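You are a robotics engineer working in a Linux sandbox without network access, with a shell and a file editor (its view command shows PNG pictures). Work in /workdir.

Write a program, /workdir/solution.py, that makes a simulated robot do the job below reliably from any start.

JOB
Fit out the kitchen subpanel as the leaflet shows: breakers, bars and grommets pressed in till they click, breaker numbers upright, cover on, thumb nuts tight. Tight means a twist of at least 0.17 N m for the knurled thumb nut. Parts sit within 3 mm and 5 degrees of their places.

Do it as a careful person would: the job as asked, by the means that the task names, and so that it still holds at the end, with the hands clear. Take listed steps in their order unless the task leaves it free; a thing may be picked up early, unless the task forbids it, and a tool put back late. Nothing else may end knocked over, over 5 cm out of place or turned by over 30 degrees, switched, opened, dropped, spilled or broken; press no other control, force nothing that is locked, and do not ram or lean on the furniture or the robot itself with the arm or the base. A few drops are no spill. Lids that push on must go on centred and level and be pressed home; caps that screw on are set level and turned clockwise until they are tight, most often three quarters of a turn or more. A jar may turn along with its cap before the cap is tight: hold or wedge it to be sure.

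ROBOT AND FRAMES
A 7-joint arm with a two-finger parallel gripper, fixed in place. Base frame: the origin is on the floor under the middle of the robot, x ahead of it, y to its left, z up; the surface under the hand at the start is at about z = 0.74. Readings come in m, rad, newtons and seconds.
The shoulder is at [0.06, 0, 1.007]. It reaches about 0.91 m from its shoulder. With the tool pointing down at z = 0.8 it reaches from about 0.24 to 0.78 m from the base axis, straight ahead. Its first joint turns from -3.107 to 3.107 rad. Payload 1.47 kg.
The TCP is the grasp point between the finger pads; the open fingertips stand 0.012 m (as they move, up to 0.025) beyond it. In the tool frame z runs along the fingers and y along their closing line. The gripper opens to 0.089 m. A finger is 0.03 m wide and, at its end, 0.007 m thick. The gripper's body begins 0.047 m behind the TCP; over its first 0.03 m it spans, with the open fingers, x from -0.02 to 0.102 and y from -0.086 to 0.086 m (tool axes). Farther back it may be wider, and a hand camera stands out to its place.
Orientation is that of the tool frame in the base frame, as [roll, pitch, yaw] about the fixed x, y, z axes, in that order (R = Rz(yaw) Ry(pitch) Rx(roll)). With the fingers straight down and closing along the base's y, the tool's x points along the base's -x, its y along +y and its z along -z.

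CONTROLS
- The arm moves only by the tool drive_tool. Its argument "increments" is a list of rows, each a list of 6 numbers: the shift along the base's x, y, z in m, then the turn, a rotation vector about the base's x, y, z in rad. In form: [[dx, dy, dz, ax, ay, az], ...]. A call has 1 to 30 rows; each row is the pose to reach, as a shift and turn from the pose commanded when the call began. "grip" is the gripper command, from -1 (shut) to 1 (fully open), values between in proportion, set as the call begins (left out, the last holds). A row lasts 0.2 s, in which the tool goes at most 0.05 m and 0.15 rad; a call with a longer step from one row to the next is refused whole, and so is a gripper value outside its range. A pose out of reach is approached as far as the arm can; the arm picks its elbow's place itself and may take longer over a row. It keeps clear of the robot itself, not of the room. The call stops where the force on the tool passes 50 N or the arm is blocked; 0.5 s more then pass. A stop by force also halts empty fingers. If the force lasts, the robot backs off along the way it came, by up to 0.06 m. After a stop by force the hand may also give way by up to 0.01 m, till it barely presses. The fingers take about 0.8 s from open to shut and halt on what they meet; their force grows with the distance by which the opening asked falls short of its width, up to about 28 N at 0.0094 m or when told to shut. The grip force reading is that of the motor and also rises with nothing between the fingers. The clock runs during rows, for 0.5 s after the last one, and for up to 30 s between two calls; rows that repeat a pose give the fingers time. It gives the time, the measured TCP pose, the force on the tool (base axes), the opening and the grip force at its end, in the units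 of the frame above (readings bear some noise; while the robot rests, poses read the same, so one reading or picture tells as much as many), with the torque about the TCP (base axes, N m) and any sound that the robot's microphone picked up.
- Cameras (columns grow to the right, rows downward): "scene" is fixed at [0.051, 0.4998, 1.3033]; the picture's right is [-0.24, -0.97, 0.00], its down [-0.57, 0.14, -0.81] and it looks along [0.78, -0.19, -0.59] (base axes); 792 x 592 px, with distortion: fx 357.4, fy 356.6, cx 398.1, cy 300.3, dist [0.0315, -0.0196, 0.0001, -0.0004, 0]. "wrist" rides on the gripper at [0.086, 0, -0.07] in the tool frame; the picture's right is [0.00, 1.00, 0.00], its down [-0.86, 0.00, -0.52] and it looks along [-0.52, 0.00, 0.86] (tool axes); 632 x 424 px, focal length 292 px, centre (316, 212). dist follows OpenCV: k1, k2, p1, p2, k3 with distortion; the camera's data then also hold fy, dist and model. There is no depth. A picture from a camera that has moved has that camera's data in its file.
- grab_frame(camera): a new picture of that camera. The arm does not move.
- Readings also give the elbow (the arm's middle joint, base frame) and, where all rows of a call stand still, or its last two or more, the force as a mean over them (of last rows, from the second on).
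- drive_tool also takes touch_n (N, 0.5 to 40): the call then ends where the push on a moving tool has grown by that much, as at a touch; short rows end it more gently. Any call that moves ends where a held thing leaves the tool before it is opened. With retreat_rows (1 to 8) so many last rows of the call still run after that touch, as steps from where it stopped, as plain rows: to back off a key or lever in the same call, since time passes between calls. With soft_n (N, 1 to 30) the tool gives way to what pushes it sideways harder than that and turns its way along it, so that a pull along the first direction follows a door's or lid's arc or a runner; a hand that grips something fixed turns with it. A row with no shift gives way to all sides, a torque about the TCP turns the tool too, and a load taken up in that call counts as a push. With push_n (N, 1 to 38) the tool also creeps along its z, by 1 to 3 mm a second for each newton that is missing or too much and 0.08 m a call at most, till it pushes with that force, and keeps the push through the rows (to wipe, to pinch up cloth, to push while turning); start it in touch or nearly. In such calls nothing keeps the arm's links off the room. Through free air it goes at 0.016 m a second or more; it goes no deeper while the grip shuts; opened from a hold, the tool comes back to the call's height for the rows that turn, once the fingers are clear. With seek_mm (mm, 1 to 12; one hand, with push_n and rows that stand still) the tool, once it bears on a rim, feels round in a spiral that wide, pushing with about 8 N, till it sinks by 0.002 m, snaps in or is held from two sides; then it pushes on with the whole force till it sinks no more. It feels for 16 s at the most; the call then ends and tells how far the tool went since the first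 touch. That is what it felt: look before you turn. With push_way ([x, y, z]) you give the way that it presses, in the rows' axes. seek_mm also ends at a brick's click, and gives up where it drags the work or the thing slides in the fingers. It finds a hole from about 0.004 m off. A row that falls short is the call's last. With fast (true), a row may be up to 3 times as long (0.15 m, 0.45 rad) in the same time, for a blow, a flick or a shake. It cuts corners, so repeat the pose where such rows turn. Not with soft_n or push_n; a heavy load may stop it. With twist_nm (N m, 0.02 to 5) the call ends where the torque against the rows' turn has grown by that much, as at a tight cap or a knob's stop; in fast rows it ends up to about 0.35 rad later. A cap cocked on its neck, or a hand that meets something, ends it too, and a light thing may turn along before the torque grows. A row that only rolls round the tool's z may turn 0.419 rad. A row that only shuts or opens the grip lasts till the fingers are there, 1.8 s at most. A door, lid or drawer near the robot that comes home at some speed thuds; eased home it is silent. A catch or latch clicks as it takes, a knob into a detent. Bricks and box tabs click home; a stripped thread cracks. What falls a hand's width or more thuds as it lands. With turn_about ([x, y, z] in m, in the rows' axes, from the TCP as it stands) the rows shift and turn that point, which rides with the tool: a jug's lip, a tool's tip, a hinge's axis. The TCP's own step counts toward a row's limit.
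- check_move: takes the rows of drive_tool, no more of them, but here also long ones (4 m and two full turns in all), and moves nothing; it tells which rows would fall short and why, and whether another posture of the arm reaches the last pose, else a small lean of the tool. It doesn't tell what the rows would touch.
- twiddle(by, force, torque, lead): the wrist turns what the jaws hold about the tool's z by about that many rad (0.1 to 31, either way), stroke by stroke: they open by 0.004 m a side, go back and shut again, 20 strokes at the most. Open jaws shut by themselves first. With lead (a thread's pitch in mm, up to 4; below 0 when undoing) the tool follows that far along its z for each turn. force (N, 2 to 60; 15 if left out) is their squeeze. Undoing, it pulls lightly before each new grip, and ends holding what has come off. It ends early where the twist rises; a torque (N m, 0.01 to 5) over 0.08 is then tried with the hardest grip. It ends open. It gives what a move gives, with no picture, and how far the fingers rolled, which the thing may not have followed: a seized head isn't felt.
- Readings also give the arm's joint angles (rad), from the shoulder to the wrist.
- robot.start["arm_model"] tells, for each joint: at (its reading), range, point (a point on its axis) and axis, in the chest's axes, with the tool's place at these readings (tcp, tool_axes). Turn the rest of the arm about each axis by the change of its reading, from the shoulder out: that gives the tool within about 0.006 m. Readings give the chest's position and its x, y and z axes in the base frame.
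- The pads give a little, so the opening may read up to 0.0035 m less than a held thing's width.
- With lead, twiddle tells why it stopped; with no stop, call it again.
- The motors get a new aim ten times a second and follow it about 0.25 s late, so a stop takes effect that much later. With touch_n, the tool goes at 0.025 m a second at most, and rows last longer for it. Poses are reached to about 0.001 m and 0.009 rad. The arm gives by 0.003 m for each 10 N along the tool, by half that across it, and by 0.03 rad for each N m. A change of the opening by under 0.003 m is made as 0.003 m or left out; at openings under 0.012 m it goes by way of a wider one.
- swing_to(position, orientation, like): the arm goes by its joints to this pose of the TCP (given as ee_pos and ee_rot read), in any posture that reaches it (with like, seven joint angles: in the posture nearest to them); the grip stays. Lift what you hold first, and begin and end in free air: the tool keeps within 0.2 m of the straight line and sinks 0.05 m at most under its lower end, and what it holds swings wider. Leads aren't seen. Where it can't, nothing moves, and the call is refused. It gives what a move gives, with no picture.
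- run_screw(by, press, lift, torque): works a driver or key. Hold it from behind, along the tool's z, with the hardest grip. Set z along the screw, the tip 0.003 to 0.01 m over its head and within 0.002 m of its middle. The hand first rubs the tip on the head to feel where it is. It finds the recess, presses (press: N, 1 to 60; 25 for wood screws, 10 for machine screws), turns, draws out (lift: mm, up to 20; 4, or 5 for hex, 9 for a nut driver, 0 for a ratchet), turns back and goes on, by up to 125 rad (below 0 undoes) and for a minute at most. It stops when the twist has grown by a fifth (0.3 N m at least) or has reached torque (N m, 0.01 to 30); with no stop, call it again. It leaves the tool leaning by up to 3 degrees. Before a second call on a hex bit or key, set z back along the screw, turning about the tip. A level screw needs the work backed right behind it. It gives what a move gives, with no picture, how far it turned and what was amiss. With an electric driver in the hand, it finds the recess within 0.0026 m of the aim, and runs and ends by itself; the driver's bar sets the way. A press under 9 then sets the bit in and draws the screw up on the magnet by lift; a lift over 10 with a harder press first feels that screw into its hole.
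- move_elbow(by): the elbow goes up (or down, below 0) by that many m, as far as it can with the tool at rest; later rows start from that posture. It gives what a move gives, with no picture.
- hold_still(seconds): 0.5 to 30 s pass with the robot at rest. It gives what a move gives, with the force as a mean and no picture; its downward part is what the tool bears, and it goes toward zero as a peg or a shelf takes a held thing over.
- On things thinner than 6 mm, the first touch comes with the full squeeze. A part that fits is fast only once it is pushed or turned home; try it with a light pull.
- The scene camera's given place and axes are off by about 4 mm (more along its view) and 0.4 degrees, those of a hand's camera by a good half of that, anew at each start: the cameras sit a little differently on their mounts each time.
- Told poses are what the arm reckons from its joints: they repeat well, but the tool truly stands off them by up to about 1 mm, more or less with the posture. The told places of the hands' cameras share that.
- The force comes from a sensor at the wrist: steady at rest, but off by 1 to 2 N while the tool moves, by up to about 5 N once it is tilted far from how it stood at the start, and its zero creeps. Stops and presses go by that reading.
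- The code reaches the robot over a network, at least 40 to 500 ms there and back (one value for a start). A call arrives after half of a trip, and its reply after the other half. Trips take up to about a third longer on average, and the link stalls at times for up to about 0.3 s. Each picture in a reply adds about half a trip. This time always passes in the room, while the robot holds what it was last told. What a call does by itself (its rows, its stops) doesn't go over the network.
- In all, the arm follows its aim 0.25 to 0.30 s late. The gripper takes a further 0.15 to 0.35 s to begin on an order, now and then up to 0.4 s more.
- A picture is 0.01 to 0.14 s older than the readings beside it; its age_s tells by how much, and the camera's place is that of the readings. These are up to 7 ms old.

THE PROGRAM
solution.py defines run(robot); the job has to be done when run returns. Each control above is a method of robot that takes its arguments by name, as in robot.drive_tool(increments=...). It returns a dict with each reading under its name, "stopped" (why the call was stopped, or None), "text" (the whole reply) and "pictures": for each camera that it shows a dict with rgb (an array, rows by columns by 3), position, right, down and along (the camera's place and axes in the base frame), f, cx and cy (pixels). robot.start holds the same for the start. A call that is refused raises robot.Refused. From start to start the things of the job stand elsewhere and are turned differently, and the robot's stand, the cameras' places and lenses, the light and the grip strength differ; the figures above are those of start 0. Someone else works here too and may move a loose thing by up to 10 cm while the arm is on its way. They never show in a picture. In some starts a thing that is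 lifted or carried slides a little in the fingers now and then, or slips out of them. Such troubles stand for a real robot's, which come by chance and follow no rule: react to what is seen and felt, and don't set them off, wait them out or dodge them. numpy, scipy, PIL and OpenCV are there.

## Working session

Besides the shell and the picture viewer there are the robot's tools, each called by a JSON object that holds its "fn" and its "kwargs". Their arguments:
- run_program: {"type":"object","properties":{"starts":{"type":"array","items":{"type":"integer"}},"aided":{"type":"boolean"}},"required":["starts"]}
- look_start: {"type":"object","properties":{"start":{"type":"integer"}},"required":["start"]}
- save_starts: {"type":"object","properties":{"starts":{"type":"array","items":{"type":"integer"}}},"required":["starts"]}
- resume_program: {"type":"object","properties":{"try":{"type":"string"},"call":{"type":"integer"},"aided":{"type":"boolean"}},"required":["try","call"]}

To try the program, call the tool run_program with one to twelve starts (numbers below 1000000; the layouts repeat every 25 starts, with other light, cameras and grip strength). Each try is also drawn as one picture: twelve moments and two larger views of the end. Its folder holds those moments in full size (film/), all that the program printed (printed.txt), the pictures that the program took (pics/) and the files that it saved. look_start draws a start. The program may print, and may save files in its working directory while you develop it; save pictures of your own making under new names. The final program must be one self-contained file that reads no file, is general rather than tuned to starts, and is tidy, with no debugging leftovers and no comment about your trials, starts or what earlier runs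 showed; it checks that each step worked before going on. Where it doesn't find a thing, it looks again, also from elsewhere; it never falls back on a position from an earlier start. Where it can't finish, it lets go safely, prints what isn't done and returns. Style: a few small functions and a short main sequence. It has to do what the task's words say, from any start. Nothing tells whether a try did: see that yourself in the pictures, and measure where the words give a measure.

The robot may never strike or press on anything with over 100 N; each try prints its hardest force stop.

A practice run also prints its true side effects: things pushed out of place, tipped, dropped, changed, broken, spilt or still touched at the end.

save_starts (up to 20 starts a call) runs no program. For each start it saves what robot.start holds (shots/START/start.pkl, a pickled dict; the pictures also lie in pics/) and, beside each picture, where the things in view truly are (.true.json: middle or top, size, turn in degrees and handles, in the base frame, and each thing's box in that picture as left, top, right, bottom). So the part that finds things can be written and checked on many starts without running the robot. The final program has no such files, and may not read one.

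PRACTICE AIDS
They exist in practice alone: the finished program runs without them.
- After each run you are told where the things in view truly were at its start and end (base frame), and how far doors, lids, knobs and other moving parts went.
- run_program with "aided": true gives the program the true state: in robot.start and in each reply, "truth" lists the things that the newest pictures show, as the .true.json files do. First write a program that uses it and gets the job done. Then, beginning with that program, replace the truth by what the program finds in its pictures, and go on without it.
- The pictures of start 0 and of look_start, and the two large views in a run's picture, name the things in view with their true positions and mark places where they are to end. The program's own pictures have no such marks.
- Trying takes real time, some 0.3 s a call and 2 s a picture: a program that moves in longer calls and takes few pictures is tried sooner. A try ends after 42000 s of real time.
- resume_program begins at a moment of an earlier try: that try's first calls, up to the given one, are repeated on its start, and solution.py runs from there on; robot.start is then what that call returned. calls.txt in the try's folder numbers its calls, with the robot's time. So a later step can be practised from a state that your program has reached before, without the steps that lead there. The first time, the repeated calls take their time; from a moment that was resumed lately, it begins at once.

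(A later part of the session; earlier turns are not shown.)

```bash
cd /workdir && cat p1_*.py
```

```text
"""Fits out the kitchen subpanel: breakers, bars, grommets, cover and thumb nuts.

Every thing is a few coloured blocks. The wrist camera finds it by those colours and fixes its
pose by the blocks' edges; grips and paths are tested against the same blocks.
Poses are 4 x 4 matrices. Shapes are written in mm; all else is in m, rad and N.
"""
import contextlib
import itertools
from dataclasses import dataclass

import cv2
import numpy as np
from scipy.ndimage import map_coordinates
from scipy.optimize import least_squares
from scipy.spatial.transform import Rotation

MM = 0.001
TABLE = 0.74
WIDEST = 0.089
X, Y, Z = np.eye(3)
CORNERS = np.array(list(itertools.product((0, 1), repeat=3)))
WOOD, DARK, PALE, GREY, RED, BLUE, YELLOW, GREEN, ANY = range(9)


class Trouble(Exception):
    """A step did not work."""


class Refusal(Trouble):
    """The robot would not make a move."""


# ---------------------------------------------------------------- poses

def pose(position=(0, 0, 0), turn=(0, 0, 0)):
    """Pose from a position and a rotation vector or matrix."""
    result = np.eye(4)
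    result[:3, :3] = turn if np.ndim(turn) == 2 else Rotation.from_rotvec(turn).as_matrix()
    result[:3, 3] = position
    return result


def apply(frame, points):
    return points @ np.swapaxes(frame[..., :3, :3], -1, -2) + frame[..., None, :3, 3]


def inverse(frame):
    return np.linalg.inv(frame)


def moved(frame, shift=(0, 0, 0), turn=(0, 0, 0)):
    """The frame shifted, and turned about its own origin, in base axes."""
    return pose(frame[:3, 3] + shift, Rotation.from_rotvec(turn).as_matrix() @ frame[:3, :3])


def offset(start, goal):
    """Shift and rotation vector that take start to goal."""
    turn = Rotation.from_matrix(goal[:3, :3] @ start[:3, :3].T).as_rotvec()
    return np.r_[goal[:3, 3] - start[:3, 3], turn]


def norm(vectors):
    return np.linalg.norm(vectors, axis=-1)


def grid(*axes):
    return np.stack(np.meshgrid(*axes, indexing="ij"), -1).reshape(-1, len(axes))


# ---------------------------------------------------------------- shapes

class Shape:
    """Blocks (x0, x1, y0, y1, z0, z1, colour), of which the first `sharp` have visible edges,
    and rings (x, y, z, axis, radius). The origin is the middle of the underside. `rests` are the
    axes that may point up, `fold` is how often it repeats in a turn about z, `key` its main colour."""

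    def __init__(self, blocks, rings=(), sharp=None, spacing=3, rests=(Z,), odd=(), fold=1, key=GREY):
        self.rests, self.odd, self.key = rests, odd, key
        self.twins = np.array([pose(turn=Z * 2 * np.pi * k / fold) for k in range(fold)])
        blocks = np.array(blocks, float)
        self.blocks = np.sort(blocks[:, :6].reshape(-1, 3, 2)).transpose(0, 2, 1) * MM
        self.centres, self.halves = self.blocks.mean(1), np.diff(self.blocks, axis=1)[:, 0] / 2
        self.colours = blocks[:, 6].astype(int)
        self.corners = self.blocks[:, :1] + CORNERS * np.diff(self.blocks, axis=1)
        self.bounds = np.array([self.blocks.min((0, 1)), self.blocks.max((0, 1))])
        self.middle = self.bounds.mean(0)
        self.size = norm(self.bounds[1] - self.bounds[0])
        edges = []
        for corners in self.corners[:sharp]:
            for a, b in itertools.combinations(corners, 2):
                count = int(norm(b - a) / (spacing * MM))
                if np.count_nonzero(b - a) == 1:
                    edges += [(a + (b - a) * (i + 0.5) / count, b - a) for i in range(count)]
        self.straight = len(edges)
        for *centre, axis, radius in rings:
            u, v = np.roll(np.eye(3), -axis, 0)[1:] * radius * MM
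            for a in np.linspace(0, 2 * np.pi, int(8 + 2.5 * radius), endpoint=False):
                edges.append((np.array(centre) * MM + u * np.cos(a) + v * np.sin(a),
                              v * np.cos(a) - u * np.sin(a)))
        self.edges, self.tangents = np.array(edges).reshape(-1, 2, 3).transpose(1, 0, 2)

    def resting(self, up, place, yaw):
        """Pose on a level surface, with the direction `up` upward and the middle over `place`."""
        side = np.cross(np.eye(3)[np.abs(up).argmin()], up)
        frame = pose(turn=Z * yaw) @ pose(turn=np.array([side, np.cross(up, side), up * norm(side)]) / norm(side))
        frame[:3, 3] = place - frame[:3, :3] @ self.middle
        frame[2, 3] = place[2] - (self.corners @ up).min()
        return frame

    def directions(self):
        """Directions all round it, about 18 degrees apart, but none that its symmetry repeats."""
        for slope in np.linspace(0, np.pi, 11):
            count = max(1, round(20 * np.sin(slope) / len(self.twins)))
            for bearing in np.arange(count) * 2 * np.pi / len(self.twins) / count:
                yield np.r_[np.sin(slope) * np.array([np.cos(bearing), np.sin(bearing)]), np.cos(slope)]


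def breaker_shape(colour, half):
    toggle = 5 if half < 20 else half - 2
    return Shape([(-half, half, -37.5, 37.5, 0, 38, DARK), (-half, half, -22.5, 22.5, 38, 53, colour),
                  (1 - half, half - 1, -21, -3, 53, 53.2, PALE), (-toggle, toggle, 10, 17, 53, 62, DARK),
                  (3 - half, half - 3, 1, 20, 53, 53.1, DARK)],
                 [(x, y, z, 0, 2) for x in (-half, half) for y, z in ((28, 28), (-28, 10))], sharp=4,
                 rests=(Z, X, -X), odd=(Y, -Y), key=colour)


def bar_shape(colour, metal):
    screws = range(-25, 26, 10)
    return Shape([(-35, 35, -7, 7, 0, 20, colour), (-33, 33, -5, 5, 20, 29, metal)]
                 + [(x - 2.6, x + 2.6, -2.6, 2.6, 29, 30, PALE) for x in screws],
                 [(x, *ring) for x in screws for ring in ((-5, 24.5, 1, 2), (5, 24.5, 1, 2), (0, 30, 2, 3))],
                 sharp=2, spacing=2, rests=(Z, Y), odd=(-Z,), fold=2, key=colour)


def panel_shape():
    blocks = [(x - 6.2, x + 6.2, -0.2, 50.2, 22, 22.1, WOOD) for x in range(-70, 71, 28)]
    blocks += [(-115, 115, 87, 90, 12, 61.8, GREY), (-115, 115, -90, -87, 12, 38, GREY),
               (-44, 44, -90, -87, 38, 61.8, GREY), (-115, 115, -90, 90, 12, 15, GREY),
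               (-85.5, 85.5, -16, 66, 15, 22, DARK)]
    for s in (-1, 1):
        colour = GREEN if s > 0 else GREY
        blocks += [(s * 112, s * 115, -90, 90, 12, 61.8, GREY), (s * 66, s * 115, -90, -87, 38, 61.8, GREY),
                   (s * 83.3, s * 85.5, -16, 66, 22, 30, DARK), (-85.5, 85.5, 25 + s * 39, 25 + s * 41, 22, 30, DARK)]
        for k in (-1, 1):
            blocks += [(s * 9.8, s * 86.2, k * 8.2 - 50, k * 10.2 - 50, 15, 22, colour),
                       (s * 48 + k * 36.2, s * 48 + k * 38.2, -60.2, -39.8, 15, 22, colour)]
    sharp = len(blocks)
    blocks += [(x - 0.8, x + 0.8, -14, 64, 22, 30, DARK) for x in (-28, 0, 28, 56)]
    blocks += [(x - r, x + r, -45 - r, -45 + r, 15, z, GREY) for x in (-102, 102) for r, z in ((5.5, 62), (2, 76))]
    blocks += [(-140, 140, -106, 106, 0, 12, WOOD)]
    return Shape(blocks, [(x, -45, 76.6, 2, 2.3) for x in (-102, 102)], sharp, spacing=6)


PANEL = panel_shape()
GROMMET = Shape([(-15, 15, -8.2, -2.7, 0, 28, DARK), (-15, 15, 2.7, 8.2, 0, 28, DARK),
                 (-9.8, 9.8, -2.7, 2.7, 4, 28, DARK)],
                [(0, y, 15.7, 1, r) for y in (-8.4, 8.4) for r in (6, 9)], spacing=1.5,
                rests=(Y, Z, -Z, X), fold=2)
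NUT = Shape([(-x, x, -y, y, *z) for x, y in ((13, 3.4), (11.5, 6.7), (6.7, 11.5), (3.4, 13))
             for z in ((6, 15, ANY), (15, 16, GREY), (5.2, 6, GREY))]
            + [(-6.3, 6.3, -6.3, 6.3, 0, 5.2, GREY), (-2.2, 2.2, -2.2, 2.2, -0.1, 16.1, DARK)],
            [(0, 0, z, 2, r) for z, r in ((16, 3.15), (16, 3.2), (16, 13.5), (5.1, 13.5), (0, 9), (0, 4.1))],
            sharp=0, rests=(Z, -Z), odd=(X,), fold=12)
COVER = Shape([(-118, 118, -93, 0.8, 0, 2, GREY), (-118, 118, 49.2, 93, 0, 2, GREY),
               (-118, -84, 0.8, 49.2, 0, 2, GREY), (84, 118, 0.8, 49.2, 0, 2, GREY),
               (-84.2, 84.2, 56, 72, 2, 2.1, PALE), (-24.6, 24.6, -31.7, -20.3, 2, 23.5, DARK)],
              [(x, -45, 2, 2, 4.1) for x in (-102, 102)], spacing=4)
LEAFLET = Shape([(-210, 210, 0, 1, 0, 282, GREY)]
                + [(-208, 208, y, y + 60, 0, z, ANY) for y, z in ((1, 280), (61, 210), (121, 140))],
                sharp=1, spacing=8)
LINK = Shape([(-45, 45, -45, 45, -45, 45, ANY)], sharp=0)

# Zones to keep out of, in the panel's frame: the kits on either side and the cover's rails, the room
# that the leaflet may take till it has been seen, and the layer in which loose things lie.
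NEIGHBOURS = Shape([(475, 1200, -125, 35, 0, 45, ANY), (555, 1200, -140, 170, 0, 45, ANY),
                    (615, 1200, -140, 170, 0, 200, ANY),
                    (555, 1200, 165, 450, 0, 285, ANY), (-555, -1200, 40, 450, 0, 130, ANY),
                    (182, 398, -140, 30, 0, 12, ANY)], sharp=0)
BEHIND_PANEL = Shape([(-300, 300, 140, 450, 0, 180, ANY), (-300, 300, 200, 450, 180, 280, ANY)], sharp=0)
BENCH_TOP = Shape([(-2000, 2000, -2000, 2000, -500, 0, ANY)], sharp=0)
LOW_LAYER = Shape([(-2000, 2000, -2000, 2000, -500, 58, ANY)], sharp=0)


@dataclass(eq=False)
class Part:
    """`seat` is its place in the panel. To fit it, the fingers close across its y, `width` apart,
    with their tips at `tips`; it meets the rim of its place `entry` over the seat and is inside
    under `depth`. To move it about they take one of the blocks `handles`. A part is `astray` if it does not lie flat on the bench."""
    name: str
    shape: Shape
    seat: tuple
    tips: tuple
    width: float
    handles: list
    entry: float
    depth: float
    frame: np.ndarray = None
    lost: bool = True
    astray: bool = False
    fitted: bool = False

    def __post_init__(self):
        self.seat, self.tips = pose(np.array(self.seat) * MM), np.array(self.tips) * MM
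        self.width, self.entry, self.depth = self.width * MM, self.entry * MM, self.depth * MM
        self.handles = np.reshape(self.handles, (-1, 3, 2)).transpose(0, 2, 1) * MM

    @property
    def middle(self):
        return apply(self.frame, self.shape.middle[None])[0]


def parts_in_order():
    """What the leaflet shows, step by step. The panel's x is to the right, its y to the back."""
    breakers = [Part(f"{name} breaker", breaker_shape(colour, half), (x, 25, 22), (0, 0, 41), 45,
                     [(-half, half, -37.5, 37.5, 0, 38), (-half, half, -22.5, 7.5, 0, 53.2),
                      (-half, half, -22.5, 22.5, 38, 53)], 8, 3.5)
                for name, colour, half, x in (("grey", GREY, 26, -56), ("left red", RED, 12, -14), ("blue", BLUE, 12, 14),
                                              ("right red", RED, 12, 42), ("yellow", YELLOW, 12, 70))]
    bars = [Part(f"{name} bar", bar_shape(colour, metal), (x, -50, 15), (0, 0, 12), 14,
                 [(-35, 35, -7, 7, 0, 20), (-33, 33, -5, 5, 0, 30)], 8, 5.5)
            for name, colour, metal, x in (("white", PALE, GREY, -48), ("green", GREEN, YELLOW, 48))]
    sides = (("left", -1), ("right", 1))
    grommets = [Part(f"{name} grommet", GROMMET, (55 * s, -88.5, 34), (0, 0, 12), 16.4,
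                     [(-15, 15, -8.2, 8.2, 0, 28)], 28, 8) for name, s in sides]
    cover = Part("cover", COVER, (0, 0, 62), (0, -26, 6), 12, [], 15, 4)
    nuts = [Part(f"{name} nut", NUT, (102 * s, -45, 64), (0, 0, 4), 27, [(-13.5, 13.5, -13.5, 13.5, 0, 16)], 13, 10)
            for name, s in sides]
    return breakers + bars + grommets + [cover] + nuts
```

```bash
cd /workdir && cat p2_*.py
```

```text
# ---------------------------------------------------------------- seeing

FAR = 1e3


def reach_of_tips(opening):
    """How far the fingertips stand beyond the TCP."""
    return np.sqrt(0.055 ** 2 - (opening / 2 - 0.009) ** 2) - 0.0299


def hand_shape(opening):
    tip, pad = reach_of_tips(opening) / MM, opening / 2 / MM
    steps = ((7, 0, 20, 15), (12, 20, 36, 15), (24, 36, 48, 17), (42, 48, 78, 17))
    blocks = [(-x, x, s * pad, s * (pad + y), tip - a, tip - b, DARK) for s in (-1, 1) for y, a, b, x in steps]
    blocks += [(-24, 24, -55, 55, -47, -100, PALE), (-38, 38, -50, 50, -100, -150, PALE),
               (-53, -30, -38, 38, -78, -120, DARK), (75, 103, -22, 22, -62, -85, DARK),
               (85, 114, -22, 22, -78, -100, DARK), (-45, 45, -45, 45, -150, -290, PALE)]
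    return Shape(blocks, sharp=0)


def cast(shape, frame, eye, rays):
    """Multiples of the rays at which they meet the shape, and a code for the face met."""
    eye, rays = apply(inverse(frame), eye[None]), (rays @ frame[:3, :3] + 1e-12).T.copy()
    a, b = (shape.blocks - eye).transpose(1, 2, 0)[..., None] / rays[:, None]
    enter = np.minimum(a, b)
    depth = enter.max(0)
    depth[(depth > np.maximum(a, b).min(0)) | (depth < 0)] = FAR
    block, each = depth.argmin(0), np.arange(depth.shape[1])
    return depth[block, each], 3 * shape.colours[block] + enter[:, block, each].argmax(0)


def ramp(values, low, high):
    return np.clip((values - low) / (high - low), 0, 1)


def tones(rgb):
    """Lightness, redness and blueness of each pixel, and of the well lit wood among them."""
    log = np.log(cv2.GaussianBlur(rgb, (0, 0), 0.7) + 12)
    light, red, blue = channels = np.array([log[..., 1], log[..., 0] - log[..., 1], log[..., 2] - log[..., 1]])
    wood = (red > 0.03) & (red < 0.33) & (blue < -0.15) & (blue > -0.6) & (light > 4.2)
    if wood.sum() < 500:
        wood = light >= np.median(light)
    return channels, np.median(channels[:, wood & (light >= np.median(light[wood]))], axis=1)


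def colour_maps(rgb, tint):
    """For each colour class, how well each pixel fits it (-1 to 1), with the wood's tint as a reference."""
    channels, wood = tones(rgb)
    light, red, blue = channels - np.r_[wood[0], wood[1:] if tint is None else tint][:, None, None]
    maps = np.zeros(rgb.shape[:2] + (8,), np.float32)
    maps[..., RED] = ramp(red - 0.3 * np.maximum(-blue, 0), 0.3, 0.5) * ramp(blue, -0.2, 0)
    maps[..., BLUE] = ramp(blue - red, 0.65, 1)
    maps[..., YELLOW] = ramp(-blue, 0.08, 0.26) * ramp(red, 0.28, 0.18)
    maps[..., GREEN] = ramp(-red, 0.2, 0.38) * ramp(blue, 0.25, 0.1)
    plain = 1 - maps.max(2)
    maps[..., GREY] = plain * np.maximum(ramp(blue - red, 0.12, 0.28), ramp(-light, 1.15, 1.45))
    maps[..., DARK] = maps[..., GREY] * ramp(-light, 0.15, 0.5)
    maps[..., PALE] = maps[..., GREY] * ramp(-light, 0.85, 0.45)
    maps[..., WOOD] = plain - maps[..., GREY]
    return 2 * maps - 1


class View:
    """A picture, with the blocks of the hand left out of it."""

    def __init__(self, picture, mount, hand=None, tint=None):
        self.rgb = picture["rgb"].astype(np.float32)
        axes = np.column_stack([picture[k] for k in ("right", "down", "along")])
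        self.told = pose(picture["position"], Rotation.from_matrix(axes).as_matrix())
        self.focal, self.centre = picture["f"], np.array([picture["cx"], picture["cy"]]) - 0.5
        self.mount(mount)
        self.free = np.ones(self.rgb.shape[:2], np.float32)
        if hand:
            for corners in hand[0].corners[:8]:
                outline = cv2.convexHull(self.project(apply(hand[1], corners)).astype(np.int32))
                cv2.fillConvexPoly(self.free, outline, 0)
            self.free = cv2.erode(self.free, np.ones((7, 7)))
        self.maps, self.compared = colour_maps(self.rgb, tint) * self.free[..., None], False

    def compare(self, earlier, height):
        """Counts as background, like the wood, all that an earlier view from the same place showed too."""
        rows, columns = self.free.shape
        points = self.onto(self.eye + self.rays(grid(range(rows), range(columns))[:, ::-1]), height)
        pixels = earlier.project(points).reshape(rows, columns, 2)
        now, then = (np.log(cv2.GaussianBlur(rgb, (0, 0), 0.8) + 25) for rgb in (self.rgb, sample(earlier.rgb, pixels)))
        then += np.median(now - then, (0, 1))
        change = np.maximum(now - cv2.dilate(then, np.ones((3, 3))), cv2.erode(then, np.ones((3, 3))) - now).max(2)
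        new = 2 * ramp(cv2.dilate(cv2.medianBlur(change, 3), np.ones((3, 3))), 0.08, 0.24) - 1
        background = np.maximum(self.maps[..., WOOD], -new)
        self.maps = np.minimum(self.maps, 0.5 + 0.5 * new[..., None])
        self.maps[..., WOOD] = background
        self.maps *= (self.free * sample(earlier.free, pixels))[..., None]
        self.compared = True

    def mount(self, correction):
        self.camera = self.told @ correction
        self.eye = self.camera[:3, 3]

    def project(self, points):
        local = (points - self.eye) @ self.camera[:3, :3]
        pixels = local[..., :2] / np.maximum(local[..., 2:], 0.005) * self.focal + self.centre
        return np.clip(pixels, -3000, 3000)

    def rays(self, pixels):
        return np.c_[(pixels - self.centre) / self.focal, np.ones(len(pixels))] @ self.camera[:3, :3].T

    def onto(self, points, height):
        """Where the lines of sight through the points meet a level plane."""
        rays = points - self.eye
        return self.eye + rays * (height - self.eye[2]) / np.minimum(rays[..., 2:], -0.01)

    def depths(self, points, others):
        """Multiples of the lines of sight to the points at which those first meet one of the others."""
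        rays, result = points - self.eye, np.full(len(points), FAR)
        for shape, frame in others:
            aside = norm(np.cross(rays, apply(frame, shape.middle[None]) - self.eye)) / norm(rays)
            near = np.flatnonzero(aside < shape.size / 2)
            result[near] = np.minimum(result[near], cast(shape, frame, self.eye, rays[near])[0])
        return result

    def shown(self, points, others):
        """Which of the points are in the picture and not hidden."""
        free = map_coordinates(self.free, self.project(points).T[::-1], order=0) > 0
        return free & (self.depths(points, others) > 0.99)

    def colours(self, points, others):
        """The colour maps at a grid of points; zero where those are hidden, or the wood behind them is."""
        pixels = self.project(points)
        maps = np.dstack([sample(self.maps[..., :4], pixels), sample(self.maps[..., 4:], pixels)])
        depths = self.depths(points.reshape(-1, 3), others).reshape(points.shape[:2])
        maps[..., WOOD] *= (depths == FAR) | self.compared
        return maps * (depths > 0.99)[..., None]


def sample(image, pixels):
    return cv2.remap(image, np.float32(pixels), None, cv2.INTER_LINEAR)


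def stencil(view, shape, frame, centre, cells, step):
    """Weights of the colours that the thing, with bare wood round it, would show from above."""
    axis = (np.arange(cells) - cells // 2) * step
    depth, faces = cast(shape, frame, view.eye, centre + grid(axis, axis, [0]) - view.eye)
    labels = np.where(depth < FAR, faces // 3, 255).reshape(cells, cells)
    near = cv2.dilate(np.uint8(labels < 255), np.ones((5, 5))) > 0
    weights = np.float32(labels[..., None] == np.arange(8))
    weights[..., WOOD] += near & (labels == 255)
    weights /= np.sqrt(weights.sum((0, 1)) + 30)
    return weights / weights.sum()


def match(view, shape, frames, radius, others):
    """Slides each pose over the picture by up to radius: (score, pose), the best first."""
    step = max(shape.size / 45, 1.3 * MM)
    corners = np.array([apply(frame, shape.corners) for frame in frames]).reshape(-1, 3)
    centre = (corners.min(0) + corners.max(0)) / 2
    span = min(np.abs(view.onto(corners, centre[2]) - centre).max(), 1.5 * shape.size)
    cells, slack = 2 * int(span / step) + 7, int(radius / step)
    axis = np.arange(-(cells // 2) - slack, cells // 2 + slack + 1) * step
    maps = view.colours(centre + grid(axis, axis, [0]).reshape(len(axis), -1, 3), others)
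    colours = sorted({WOOD, *shape.colours} - {ANY})
    maps, found = np.ascontiguousarray(maps[..., colours]), []
    for frame in frames:
        weights = np.ascontiguousarray(stencil(view, shape, frame, centre, cells, step)[..., colours])
        _, score, _, (j, i) = cv2.minMaxLoc(cv2.matchTemplate(maps, weights, cv2.TM_CCORR))
        found.append((score, moved(frame, np.array([i - slack, j - slack, 0]) * step)))
    return sorted(found, key=lambda item: -item[0])


def visible_edges(view, shape, frame, others):
    """Points on the edges that should show, their pixels and the edges' normals in the picture."""
    points = apply(frame, shape.edges)
    pixels = view.project(points)
    along = view.project(apply(frame, shape.edges + 0.01 * shape.tangents)) - pixels
    normals = along[:, ::-1] * [-1, 1] / (norm(along)[:, None] + 1e-9)
    depth = (points - view.eye) @ view.camera[:3, 2]
    (a, face_a), (b, face_b) = (cast(shape, frame, view.eye, view.rays(pixels + s * normals)) for s in (-0.3, 0.3))
    differ = (face_a != face_b) | (np.abs(a - b) > 4 * MM)
    differ[shape.straight:] = True
    keep = differ & (np.minimum(a, b) > depth - 1.2 * MM) & view.shown(points, others)
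    keep &= (np.abs(pixels - view.centre) < view.centre - 4).all(1)
    return points[keep], pixels[keep], normals[keep]


def contrast(view, pixels, normals, radius):
    """Steps across each edge, in pixels, and the picture's gradient and relative contrast there."""
    steps = np.arange(-radius - 0.5, radius + 0.6, 0.25)
    line = pixels[:, None] + steps[:, None] * normals[:, None]
    along = normals[:, None, ::-1] * [-1, 1]
    values = sum(cv2.remap(view.rgb, np.float32(line + s * along), None, cv2.INTER_CUBIC,
                           borderMode=cv2.BORDER_REPLICATE) for s in (-1.2, 0, 1.2)) / 3
    slope = norm(values[:, 4:] - values[:, :-4])
    strength = slope / (values[:, 2:-2].mean(2) + 40)
    return steps[2:-2], slope, strength ** 2 / (strength ** 2 + 0.09 ** 2)


def edge_rates(view, points, normals, pivot):
    """Pixels by which each edge moves along its normal with a shift, and a turn about the pivot."""
    local = (points - view.eye) @ view.camera[:3, :3]
    rates = np.c_[normals, -(normals * local[:, :2]).sum(1) / local[:, 2]] * view.focal / local[:, 2:]
    rates = rates @ view.camera[:3, :3].T
    return np.c_[rates, np.cross(points - pivot, rates)]


def edge_errors(view, pixels, normals, radius):
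    """Distance to the nearest clear edge in the picture, and a weight for it."""
    steps, slope, strength = contrast(view, pixels, normals, radius + 0.5)
    peaks = (slope[:, 1:-1] > slope[:, :-2]) & (slope[:, 1:-1] >= slope[:, 2:])
    merit = peaks * strength[:, 1:-1] / (1 + (2 * steps[1:-1] / radius) ** 2)
    each, k = np.arange(len(pixels)), merit.argmax(1) + 1
    before, at, after = slope[each, k - 1], slope[each, k], slope[each, k + 1]
    errors = steps[k] + np.clip(0.125 * (after - before) / np.maximum(2 * at - before - after, 1e-6), -0.2, 0.2)
    return errors, merit.max(1)


def coarse_fit(strength, rates):
    """The change of pose that brings the most edges onto strong contrast, by ever narrower random search."""
    random, gone, width = np.random.default_rng(0), np.zeros(rates.shape[1]), strength.shape[1]
    for spread in (1.2, 0.6, 0.3, 0.12):
        blur = cv2.GaussianBlur(np.float32(strength), (0, 1), max(0.047 * width * spread, 0.15))
        trials = gone + spread * random.normal(size=(700, len(gone)))
        trials[0] = gone
        index = np.clip(np.rint(4 * trials @ rates.T + width // 2), 0, width - 1).astype(int)
        gone = trials[np.argmax(blur[np.arange(len(rates)), index].mean(1) - 0.004 * (trials ** 2).sum(1))]
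    return gone


def fit(views, shape, frame, freedom, others=()):
    """Lays the shape's edges on the pictures'. The columns of freedom are the shifts and turns
    (about its middle) by which the pose may be off. Gives the share of edges met, and the pose."""
    centred = pose(shape.middle)
    start, result = frame @ centred, frame
    for stage in range(5):
        seen = [(view, *visible_edges(view, shape, result, others)) for view in views]
        seen = [(view, points, marks) for view, points, *marks in seen if len(points) >= 12]
        if not seen:
            return 0, frame
        pivot = (result @ centred)[:3, 3]
        rates = np.vstack([edge_rates(view, points, marks[1], pivot) for view, points, marks in seen]) @ freedom
        if stage == 0:
            radius = int(np.clip(2.5 * np.percentile(norm(rates), 80), 2, 40))
            gone = coarse_fit(np.vstack([contrast(view, *marks, radius)[2] for view, _, marks in seen]), rates)
        else:
            errors, weights = np.hstack([edge_errors(view, *marks, 2.5 if stage < 3 else 1.5) for view, _, marks in seen])
            weighted = rates.T * weights
            gone = gone + np.linalg.solve(weighted @ rates + np.eye(len(gone)), weighted @ errors - gone)
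        change = freedom @ gone
        result = moved(start, change[:3], change[3:]) @ inverse(centred)
    return (weights.sum() + 6) / (len(weights) + 20), result


def best_of(found):
    return max(found, key=lambda item: item[0], default=(0, None))


def sliding(shift=3 * MM, turn=0.1):
    """Freedom of a thing that rests on a level surface."""
    return np.diag([shift, shift, 0.3 * MM, 0.001, 0.001, turn])


def floating(shift, turn):
    """Freedom of a thing that may be off in any way."""
    return np.diag([shift] * 3 + [turn] * 3)


def calibrate(views, panel):
    """The panel's pose and the camera's seat on its mount that fit all the views together."""
    marks = []
    for view in views:
        _, own = fit([view], PANEL, panel, np.diag([3 * MM, 3 * MM, 2 * MM, 0.003, 0.003, 0.012]))
        points, pixels, normals = visible_edges(view, PANEL, own, ())
        if len(points) < 100:
            continue
        errors, weights = edge_errors(view, pixels, normals, 1.5)
        marks.append((view, apply(inverse(own), points), pixels + errors[:, None] * normals,
                      normals * weights[:, None]))
    spread = np.array([10 * MM, 10 * MM, 2 * MM, 0.001, 0.001, 0.05] + [2 * MM] * 3 + [0.004] * 3)

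    def residuals(scaled):
        shift, turn, *seat = (scaled * spread).reshape(4, 3)
        misses = [scaled]
        for view, points, pixels, normals in marks:
            view.mount(pose(*seat))
            misses.append(((view.project(apply(moved(panel, shift, turn), points)) - pixels) * normals).sum(1))
        return np.concatenate(misses)

    shift, turn, *seat = (least_squares(residuals, np.zeros(12), loss="soft_l1", f_scale=0.4).x * spread).reshape(4, 3)
    return moved(panel, shift, turn), pose(*seat)


def blobs(view, shape, panel, others):
    """(strength, place) of the patches round the panel that have about the shape's size, and its colour
    or, in a compared view, are new. Those seen from straight above count most."""
    step = 4 * MM
    points = apply(panel, grid(np.arange(-150, 125) * step, np.arange(-62, 112) * step, [10 * MM])).reshape(275, -1, 3)
    patch = -view.colours(points, ())[..., WOOD] if view.compared else view.colours(points, others)[..., shape.key]
    patch, width = np.maximum(patch, 0), min(shape.size / 6, 0.03) / step
    blob = cv2.GaussianBlur(patch, (0, 0), width) - cv2.GaussianBlur(patch, (0, 0), 2.5 * width)
    peaks = (blob == cv2.dilate(blob, np.ones((9, 9)))) & (blob > 0.04)
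    rays = points[peaks] - view.eye
    places = view.eye + rays * np.minimum(view.depths(points[peaks], others), 1)[:, None]
    return zip(-blob[peaks] * rays[:, 2] / norm(rays), places)


def distinct(found, count):
    """The poses of the first so many (score, pose) pairs that are turned clearly unlike each other."""
    frames = []
    for score, frame in found:
        if len(frames) < count and score > max(0.1, found[0][0] - 0.15):
            frames += [frame] * all(np.trace(frame[:3, :3].T @ other[:3, :3]) < 2.76 for other in frames)
    return frames


def confirm(views, shape, frame, others, freedom=sliding()):
    """Refines a pose, and scores it by both edges and colours."""
    edges, frame = fit(views, shape, frame, freedom, others)
    return (edges + np.mean([match(view, shape, [frame], 0, others)[0][0] for view in views])) / 2, frame


def recognise(view, shape, place, radius, others):
    """The best (score, pose) for the shape at rest on the level of the place, within radius of it."""
    yaws = np.radians(np.arange(0, 360, 12))
    best = (0, None)
    for rests, doubt in ((shape.rests, 0), (shape.odd, 0.1)):
        frames = [shape.resting(up, place, yaw) for up in rests
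                  for yaw in (yaws[:len(yaws) // len(shape.twins)] if up[2] else yaws)]
        for frame in distinct(match(view, shape, frames, radius, others), 12) if frames and best[0] < 0.6 else ():
            score, frame = confirm([view], shape, frame, others)
            overlap = -clearance(shape, frame[None], others).min()
            best = best_of([best, (score - doubt - 20 * max(overlap - 4 * MM, 0), frame)])
    return best


def guesses_astray(view, shape, place, others, solids):
    """Poses in which the shape may lie anyhow near the place, each moved along the line of sight
    till it bears on one of the solids."""
    frames = [shape.resting(up, place, yaw) for up in shape.directions() for yaw in np.radians(np.arange(0, 360, 15))]
    for frame in distinct(match(view, shape, frames, 0.35 * shape.size, others), 50):
        sight = apply(frame, shape.middle[None])[0] - view.eye
        line = np.array([moved(frame, sight / norm(sight) * depth) for depth in np.arange(-40, 40) * 2 * MM])
        sunk = np.maximum(-clearance(shape, line, solids).min(0), 0)
        yield line[max(np.argmax(sunk > 3 * MM) - 2, 0)]


def recognise_astray(views, shape, guesses, others, solids):
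    """The best (score, pose) that grows from the guesses and neither floats over the solids nor sinks into them."""
    found = [(0, frame) for frame in guesses]
    for count, freedom in ((52, floating(3 * MM, 0.12)), (12, floating(2 * MM, 0.08)), (4, floating(MM, 0.03))):
        found = [confirm(views, shape, frame, others, freedom) for _, frame in found[:count]]
        gaps = [abs(clearance(shape, frame[None], solids).min()) for _, frame in found]
        found = [(score - 15 * max(gap - 1.5 * MM, 0), frame) for (score, frame), gap in zip(found, gaps)]
        found.sort(key=lambda item: -item[0])
    return best_of(found)


def glimpse_panel(view):
    """(score, rough pose) of the panel, known from afar by its six copper strips."""
    def detail(image):
        return np.float32(image) - cv2.GaussianBlur(np.float32(image), (0, 0), 4)

    step = 3 * MM
    points = grid(np.arange(-100, 300) * step, np.arange(-266, 266) * step, [TABLE + 22 * MM]).reshape(400, -1, 3)
    red, _, blue = cv2.split(sample(view.rgb, view.project(points)))
    warmth = np.clip(detail((red - blue) / (red + blue + 20)), -0.12, 0.12)
    found = []
    for yaw in np.radians(np.arange(-90, 90, 3)):
        x, y, _ = apply(pose(turn=-Z * yaw), grid(*[np.arange(-35, 36) * 3] * 2, [0])).T.reshape(3, 71, 71)
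        strips = detail((abs(x % 28 - 14) < 6) & (abs(x) < 84) & (abs(y) < 25))
        _, score, _, (j, i) = cv2.minMaxLoc(cv2.matchTemplate(warmth, strips, cv2.TM_CCORR))
        frame = pose(points[i + 35, j + 35], Z * yaw)
        if frame[:2, 1] @ frame[:2, 3] < 0:
            frame = moved(frame, turn=Z * np.pi)
        found.append((score / (strips ** 2).sum(), frame @ pose(np.array([0, -25, -22]) * MM)))
    return best_of(found)
```

```bash
cd /workdir && cat p3_*.py p4_*.py
```

```text
# ---------------------------------------------------------------- moving

MAST = np.array([-0.115, 0.157])  # the upright on the robot's own stand, which the arm keeps away from


def clearance(shape, frames, others):
    """The gap, up to 30 mm, between each of the others and the shape at each of the frames."""
    gaps = np.full((len(others), len(frames)), 30 * MM)
    for row, (other, frame) in zip(gaps, others):
        local = inverse(frame) @ frames
        apart = apply(local, shape.centres)[:, :, None] - other.centres
        outside = norm(np.maximum(np.abs(apart) - other.halves, 0))
        n, a, b = np.nonzero(outside < norm(shape.halves)[:, None] + 30 * MM)
        own = np.swapaxes(local[n, :3, :3], 1, 2)
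        crossed = np.cross(own[:, :, None], np.eye(3) + 1e-6).reshape(-1, 9, 3)
        axes = np.hstack([own, own * 0 + np.eye(3), crossed / norm(crossed)[..., None]])
        gap = (np.abs(axes @ apart[n, a, b, :, None]) - np.abs(axes) @ other.halves[b, :, None]
               - np.abs(axes @ local[n, :3, :3]) @ shape.halves[a, :, None])
        np.minimum.at(row, n, gap.max((1, 2)))
    return gaps


class Arm:
    """The robot's kinematics and controls. `tool`, `joints`, `opening` and `holding` are its newest
    readings, `aim` is the pose commanded and `sounds` what it has heard."""

    def __init__(self, robot):
        self.robot, self.sounds, model = robot, "", robot.start["arm_model"]
        self.note(robot.start)
        self.zero, self.home, self.aim = np.array(model["at"]), self.tool, self.tool
        self.random = np.random.default_rng(0)
        self.limits = np.array(model["range"]) + [0.2, -0.2]
        self.limits[0] = -1.8, 1.8
        self.points = np.add(model["point"], robot.start["chest position"])
        self.axes = model["axis"] / norm(model["axis"])[:, None]
        self.twists = np.zeros((7, 4, 4))
        self.twists[:, :3, :3] = np.cross(np.eye(3), self.axes[:, None])
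        self.twists[:, :3, 3] = np.cross(self.points, self.axes)

    def note(self, reply):
        self.tool = pose(reply["ee_pos"], Rotation.from_euler("xyz", reply["ee_rot"]).as_matrix())
        self.joints, self.opening = np.array(reply["joint angles"]), reply["width"]
        self.holding = self.opening > 5 * MM and reply["finger_force"] > 8
        self.sounds += "".join(line for line in reply["text"].splitlines() if line.startswith("heard"))
        return reply

    def call(self, control, **arguments):
        try:
            return self.note(getattr(self.robot, control)(**arguments))
        except self.robot.Refused as refusal:
            raise Refusal(f"{control} was refused: {refusal}") from None

    def chain(self, joints):
        """Tool poses, and the joints' places and axes, for rows of joint angles."""
        turns = (joints - self.zero)[..., None, None]
        links = np.eye(4) + np.sin(turns) * self.twists + (1 - np.cos(turns)) * (self.twists @ self.twists)
        for j in range(1, 7):
            links[:, j] = links[:, j - 1] @ links[:, j]
        axes = (links[..., :3, :3] @ self.axes[..., None])[..., 0]
        return links[:, 6] @ self.home, apply(links, self.points[:, None])[:, :, 0], axes

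    def solve(self, goals, joints=None):
        """Joint angles, with the elbow up, for tool poses, and which of the poses they reach."""
        if joints is None:
            azimuth = np.arctan2(*(goals[:, :3, 3] - self.points[0]).T[1::-1])
            roll = (azimuth - np.arctan2(-goals[:, 0, 1], goals[:, 1, 1])) % (2 * np.pi) - np.pi
            joints = np.c_[azimuth, np.tile([0.1, 0, 1.4, 0, 1.3], (len(goals), 1)), roll]
        for step in range(40):
            tools, points, axes = self.chain(joints)
            turns = Rotation.from_matrix(goals[:, :3, :3] @ np.swapaxes(tools[:, :3, :3], 1, 2)).as_rotvec()
            errors = np.c_[goals[:, :3, 3] - tools[:, :3, 3], 0.3 * turns]
            rates = np.dstack([np.cross(axes, tools[:, None, :3, 3] - points), 0.3 * axes])
            pull = -0.3 * joints * (np.arange(7) == 2) * (step < 30)
            wanted = np.linalg.solve(np.swapaxes(rates, 1, 2) @ rates + 4e-4 * np.eye(6),
                                     (errors - (pull[:, None] @ rates)[:, 0])[..., None])
            change = pull + (rates @ wanted)[..., 0]
            change /= np.maximum(np.abs(change).max(1, keepdims=True) / 0.3, 1)
            joints = np.clip(joints + change, *self.limits.T)
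        unbent = (joints[:, 3] < 0.35) | (joints[:, 5] < 0.2)
        return joints, (norm(errors) < 0.3 * MM) & ~unbent & (self.mast_gap(joints) > 0)

    def mast_gap(self, joints):
        points = self.chain(joints)[1]
        line = np.concatenate([np.linspace(points[:, j], points[:, j + 1], 8) for j in (1, 2, 3)])
        return norm(line[..., :2] - MAST).min(0) - 0.12

    def gaps(self, joints, carried, others):
        """Clearance of the forearm and of the (shape, pose in the tool's frame) pairs it carries."""
        tools, points, _ = self.chain(joints)
        links = np.tile(np.eye(4), (4, len(joints), 1, 1))
        links[..., :3, 3] = np.linspace(points[:, 5], points[:, 3], 4)
        forearm = clearance(LINK, links.reshape(-1, 4, 4), others).reshape(len(others), 4, -1).min(1)
        return np.min([forearm] + [clearance(shape, tools @ seat, others) for shape, seat in carried], 0)

    def route(self, goal, carried, others, least=0.0):
        """Joint angles by way of which the arm reaches the goal and keeps clear, with at least so wide a detour."""
        def gaps(joints):
            return np.vstack([self.gaps(joints, carried, others), self.mast_gap(joints) + 20 * MM])

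        ends = np.array([self.joints, goal])
        needed = np.minimum(20 * MM, gaps(ends).min(1, keepdims=True) - 3 * MM)
        for spread in [spread for spread in (0, 0.05, 0.1, 0.15, 0.2, 0.3, 0.4, 0.5, 0.6) if spread >= least]:
            count = 25 if spread else 1
            detours = self.random.normal(size=(count, 1, 7)) * [0.4, 0.7, 0, 1, 0.5, 1, 0.5] - 0.7 * np.eye(7)[1]
            shares = np.sort(self.random.uniform(0, 1, (count, 2, 1)), 1) * bool(spread)
            vias = np.clip(self.joints + shares * (goal - self.joints) + spread * detours, *self.limits.T)
            paths = np.hstack([np.tile(ends[0], (count, 1, 1)), vias, np.tile(ends[1], (count, 1, 1))])
            along = np.linspace(paths[:, :-1], paths[:, 1:], 16 if spread else 40, axis=2)
            clear = (gaps(along.reshape(-1, 7)) >= needed).all(0).reshape(count, -1).all(1)
            if clear.any():
                lengths = np.abs(np.diff(paths, axis=1)).max(2).sum(1)
                return paths[np.argmin(lengths + 99 * ~clear), 1 if spread else 3:]
        raise Trouble("there is no clear way for the arm")

    def swing(self, joints):
        """Goes straight through joint space, in pieces that are short enough to be followed."""
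        pieces = int(np.abs(joints - self.joints)[:6].max() / 1.3) + 1
        vias = np.linspace(self.joints, joints, pieces + 1)[1:]
        for via, tool in zip(vias, self.chain(vias)[0]):
            euler = Rotation.from_matrix(tool[:3, :3]).as_euler("xyz")
            reply = self.call("swing_to", position=tool[:3, 3].tolist(), orientation=euler.tolist(), like=via.tolist())
            self.aim = self.tool if reply["stopped"] else tool
            if reply["stopped"]:
                raise Trouble(f"the arm was {reply['stopped']}")

    def follow(self, path, **options):
        """Drives through the poses, one in each row, and keeps track of the aim."""
        rows = np.array([offset(self.aim, goal) for goal in [self.aim, *path]])
        reply = self.call("drive_tool", increments=rows[1:].tolist(), **options)
        if "measured" in (reply["stopped"] or ""):
            self.aim = self.tool
        elif reply["stopped"] or norm(offset(self.tool, path[-1])[:3]) > 15 * MM:
            line = np.linspace(rows[:-1], rows[1:], 100).reshape(-1, 6)
            reached = line[norm((line - offset(self.aim, self.tool)) * np.repeat([1, 0.02], 3)).argmin()]
            self.aim = moved(self.aim, reached[:3], reached[3:])
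        else:
            self.aim = path[-1]
        return reply

    def lower(self, goal, force, slowly=0.0, pace=2 * MM, up=Z, **options):
        """Lines up over the goal and goes down to it, the last stretch at so much a row, or to a touch.
        Gives the height that is left."""
        height = max((self.aim[2, 3] - goal[2, 3]) / up[2], MM)
        over, near = moved(goal, height * up), moved(goal, min(slowly, height) * up)
        path = steps(self.aim, over) + steps(over, near) + steps(near, goal, max(pace, min(slowly, height) / 22))
        self.follow(path, touch_n=force, **options)
        return (self.tool[2, 3] - goal[2, 3]) / up[2]

    def rise(self, height, pace=0.025):
        self.follow(steps(self.aim, moved(self.aim, height * Z), pace))

    def jaws(self, opening):
        self.follow([self.aim], grip=grip_value(opening))


def steps(start, goal, pace=0.04):
    """Poses on the straight way from start to goal, at most `pace` apart."""
    change = offset(start, goal)
    count = int(max(norm(change[:3]) / pace, norm(change[3:]) / 0.12)) + 1
    return [moved(start, row[:3], row[3:]) for row in np.linspace(0, change, count + 1)[1:]]


def grip_value(opening):
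    return float(np.clip(2 * opening / WIDEST - 1, -1, 1))


# ---------------------------------------------------------------- knowing where things are

CAMERA = pose((0.086, 0, -0.07), Rotation.from_euler("zy", (np.pi / 2, -0.545)).as_matrix())
SURVEY = ((-0.28, -0.05), (-0.33, 0.2), (0.28, -0.05), (0.33, 0.2))
FAINT, SEEN, SURE = 0.4, 0.5, 0.66


def pointing_down(heading, tilt):
    """Tool axes with the camera facing the heading; a tilt of 0.545 makes it look straight down."""
    return pose(turn=Z * heading) @ pose(turn=Y * (np.pi + tilt))


class Bench:
    """The arm, what is known of the things round it, and the part in its hand."""

    def __init__(self, robot):
        self.robot, self.arm, self.parts = robot, Arm(robot), parts_in_order()
        self.panel = self.leaflet = self.tint = self.held = self.grip = self.record = None
        self.mount, self.shunned = np.eye(4), []

    def things(self, but=None, lost=False):
        """(shape, pose) of all that has been seen, and if asked of what has been lost since."""
        known = [(PANEL, self.panel), (LEAFLET, self.leaflet)]
        known += [(part.shape, part.frame) for part in self.parts
                  if part not in (but, self.held) and (lost or not part.lost)]
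        return [(shape, frame) for shape, frame in known if frame is not None]

    def obstacles(self, but=None):
        zones = [NEIGHBOURS] + [BEHIND_PANEL] * (self.leaflet is None)
        return self.things(but, lost=True) + [(zone, self.panel) for zone in zones]

    def loose_parts(self):
        return [part for part in self.parts if not part.fitted]

    def carried(self):
        """(shape, pose in the tool's frame) of the hand and of what it holds."""
        load = [(self.held.shape, inverse(self.grip))] if self.held else []
        return [(hand_shape(self.arm.opening), np.eye(4))] + load

    def travel(self, joints):
        for least in (0, 0.1, 0.2):
            with contextlib.suppress(Refusal):
                for via in self.arm.route(joints, self.carried(), self.obstacles() + [(LOW_LAYER, self.panel)], least):
                    self.arm.swing(via)
                return
        raise Trouble("the arm does not get there")

    def on_table(self, x, y, z=0.0):
        return apply(self.panel, np.array([[x, y, z]]))[0]

    def under(self, point):
        return np.r_[point[:2], self.panel[2, 3]]

    def snap(self):
        picture = self.robot.grab_frame(camera="wrist")["pictures"]["wrist"]
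        return View(picture, self.mount, (hand_shape(self.arm.opening), self.arm.tool), self.tint)

    def look(self, point, distance, tilt=0.545, heading=None):
        """A picture of the point, from as near to the wanted side as the arm gets."""
        front = np.arctan2(self.panel[1, 0], self.panel[0, 0])
        options = grid(np.arange(16) * np.pi / 8, [-0.25, 0, 0.25, 0.545, 0.8, 1.05], distance * np.array([1, 1.25]))
        tools = np.array([pointing_down(front + yaw, lean) for yaw, lean, _ in options])
        cameras = tools @ CAMERA
        tools[:, :3, 3] = point - options[:, 2:] * cameras[:, :3, 2] - cameras[:, :3, 3]
        joints, good = self.arm.solve(tools)
        good &= self.arm.gaps(joints, self.carried(), self.obstacles() + [(LOW_LAYER, self.panel)]).min(0) > 18 * MM
        cost = np.abs(joints - self.arm.joints).max(1) + 5 * np.abs(options[:, 1] - tilt) + 4 * options[:, 2] / distance
        if heading is not None:
            cost += 10 * np.abs(np.sin((options[:, 0] - heading) / 2))
        for goal in joints[good][np.argsort(cost[good])][:16:4]:
            with contextlib.suppress(Trouble):
                self.travel(goal)
                break
        return self.snap()

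    def find_panel(self):
        """Finds the panel from afar, makes sure of it from above and gives that view."""
        views = [View(picture, self.mount) for picture in self.robot.start["pictures"].values()]
        guesses = [glimpse_panel(view) for view in views]
        for azimuth in (0, 0.8, -0.8, 0):
            guesses.sort(key=lambda item: item[0])
            self.panel = guesses.pop()[1]
            view = self.look(self.on_table(0, 0.02), 0.37, heading=-np.pi / 2)
            frames = [moved(self.panel, turn=Z * yaw) for yaw in np.radians(np.arange(-9, 10, 3))]
            score, panel = best_of(confirm([view], PANEL, frame, (), sliding(5 * MM, 0.03))
                                   for _, frame in match(view, PANEL, frames, 0.06, ())[:3])
            if score > SEEN:
                self.panel, self.tint = panel, tones(view.rgb)[1][1:]
                return view
            other = self.look(np.array([0.5 * np.cos(azimuth), 0.5 * np.sin(azimuth), TABLE]), 0.45)
            guesses += [glimpse_panel(view), glimpse_panel(other)]
        raise Trouble("the panel was not found")

    def find_leaflet(self, view):
        frames = [self.panel @ pose(0.19 * Y, Z * yaw) @ pose(turn=-0.35 * X) for yaw in np.radians(np.arange(-16, 17, 2))]
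        score, frame = best_of(confirm([view], LEAFLET, frame, self.things(), sliding(6 * MM, 0.02))
                               for _, frame in match(view, LEAFLET, frames, 0.1, self.things())[:3])
        self.leaflet = frame if score > 0.3 else None

    def get_bearings(self):
        """Finds the panel, the leaflet and the parts, and how the camera sits on the hand."""
        self.arm.jaws(0)
        views = [self.find_panel()]
        self.find_leaflet(views[0])
        views += [self.look(self.on_table(0, 0, 0.03), 0.22, 0, heading) for heading in (np.pi, 0)]
        views += [self.look(self.on_table(*place), 0.37) for place in SURVEY]
        self.panel, self.mount = calibrate(views, self.panel)
        for view in views:
            view.mount(self.mount)
        self.take_stock(views)
        self.record_panel()

    def record_panel(self):
        """Keeps a view of the panel as it is now, by which to tell later what has fallen onto it."""
        self.arm.jaws(0)
        view = self.look(self.on_table(0.03, -0.07), 0.35, heading=-np.pi / 2)
        self.record = self.arm.joints, view

    def compare_panel(self):
        self.travel(self.record[0])
        view = self.snap()
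        view.compare(self.record[1], self.panel[2, 3] + 30 * MM)
        return view

    def take_stock(self, views):
        """Follows the loose parts that the views show, and searches them for those that are lost."""
        for part in [part for part in self.loose_parts() if not part.lost and not part.astray]:
            others, corners = self.things(part), apply(part.frame, part.shape.corners[0]) + 2 * MM * Z
            score, frame = best_of(confirm([view], part.shape, part.frame, others)
                                   for view in views if view.shown(corners, others).all())
            if frame is not None:
                part.frame, part.lost = frame, score < SEEN
        scores = {}
        for part in sorted(self.loose_parts(), key=lambda part: (part.shape.key in (GREY, PALE), -part.shape.size)):
            if part.lost:
                scores[part] = self.search(part, views)
        return scores

    def seeds(self, part, views):
        """(place, view) of the patches that may be the part, among what no other thing accounts for."""
        found = [(strength, place, view) for view in views
                 for strength, place in blobs(view, part.shape, self.panel, self.things(part))]
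        return [seed[1:] for seed in sorted(found, key=lambda seed: -seed[0])]

    def level(self, part, point):
        """The place under the point on which the part normally lies."""
        return self.under(point) + 12 * MM * Z * (part.shape is COVER)

    def search(self, part, views):
        """Looks in the views for the part, lying flat on the bench. Gives its score."""
        score, frame, tried = 0, None, []
        for place, view in self.seeds(part, views):
            if score < SURE and len(tried) < 10 and sum(norm(place - other) < 0.025 for other in tried) < 3:
                tried.append(place)
                found = recognise(view, part.shape, self.level(part, place), 0.4 * part.shape.size, self.things(part))
                score, frame = best_of([(score, frame), found])
        if score > SEEN:
            part.frame, part.lost, part.astray = frame, False, False
        return score

    def search_astray(self, part, view):
        """Looks in the view for the part, lying anyhow on or against other things, and makes sure from two sides."""
        shape, others = part.shape, self.things(part)
        solids, found = others + [(BENCH_TOP, self.panel)], []
        for place, _ in self.seeds(part, [view])[:2]:
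            guesses = list(guesses_astray(view, shape, place, others, solids))
            found.append((*recognise_astray([view], shape, guesses, others, solids), guesses))
        score, frame, guesses = best_of(found + [(0, None, [])])
        if score > FAINT:
            middle, heading = apply(frame, shape.middle[None])[0], self.arm.random.uniform(0, np.pi)
            views = [view] + [self.look(middle, 0.14 + 0.6 * shape.size, 0.25, heading + turn) for turn in (0, -np.pi)]
            score, frame = recognise_astray(views, shape, [frame] + [part.frame] * (not part.lost) + guesses, others, solids)
        if score > (FAINT if view.compared else SEEN):
            heights = apply(frame, shape.corners[0])[:, 2] - self.level(part, frame[:3, 3])[2]
            part.frame, part.lost, part.astray = frame, False, np.sort(heights)[3] > 4 * MM

    def find(self, part):
        """Looks near by, then at the panel, then all over the bench, from ever other sides, till the part is found."""
        near = [self.under(self.arm.tool[:3, 3])] + ([part.middle] if part.frame is not None else [])
        self.arm.jaws(0)
        for place in near[:1] + [None] + near[1:] + [self.on_table(*place) for place in ((0, 0), *SURVEY)]:
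            if place is None:
                view, score = self.compare_panel(), 0
            else:
                view = self.look(place, 0.33, heading=self.arm.random.uniform(-np.pi, np.pi))
                score = self.take_stock([view]).get(part, 1)
            if score < SURE:
                self.search_astray(part, view)
            if not part.lost:
                return
        raise Trouble("it was not found")
```

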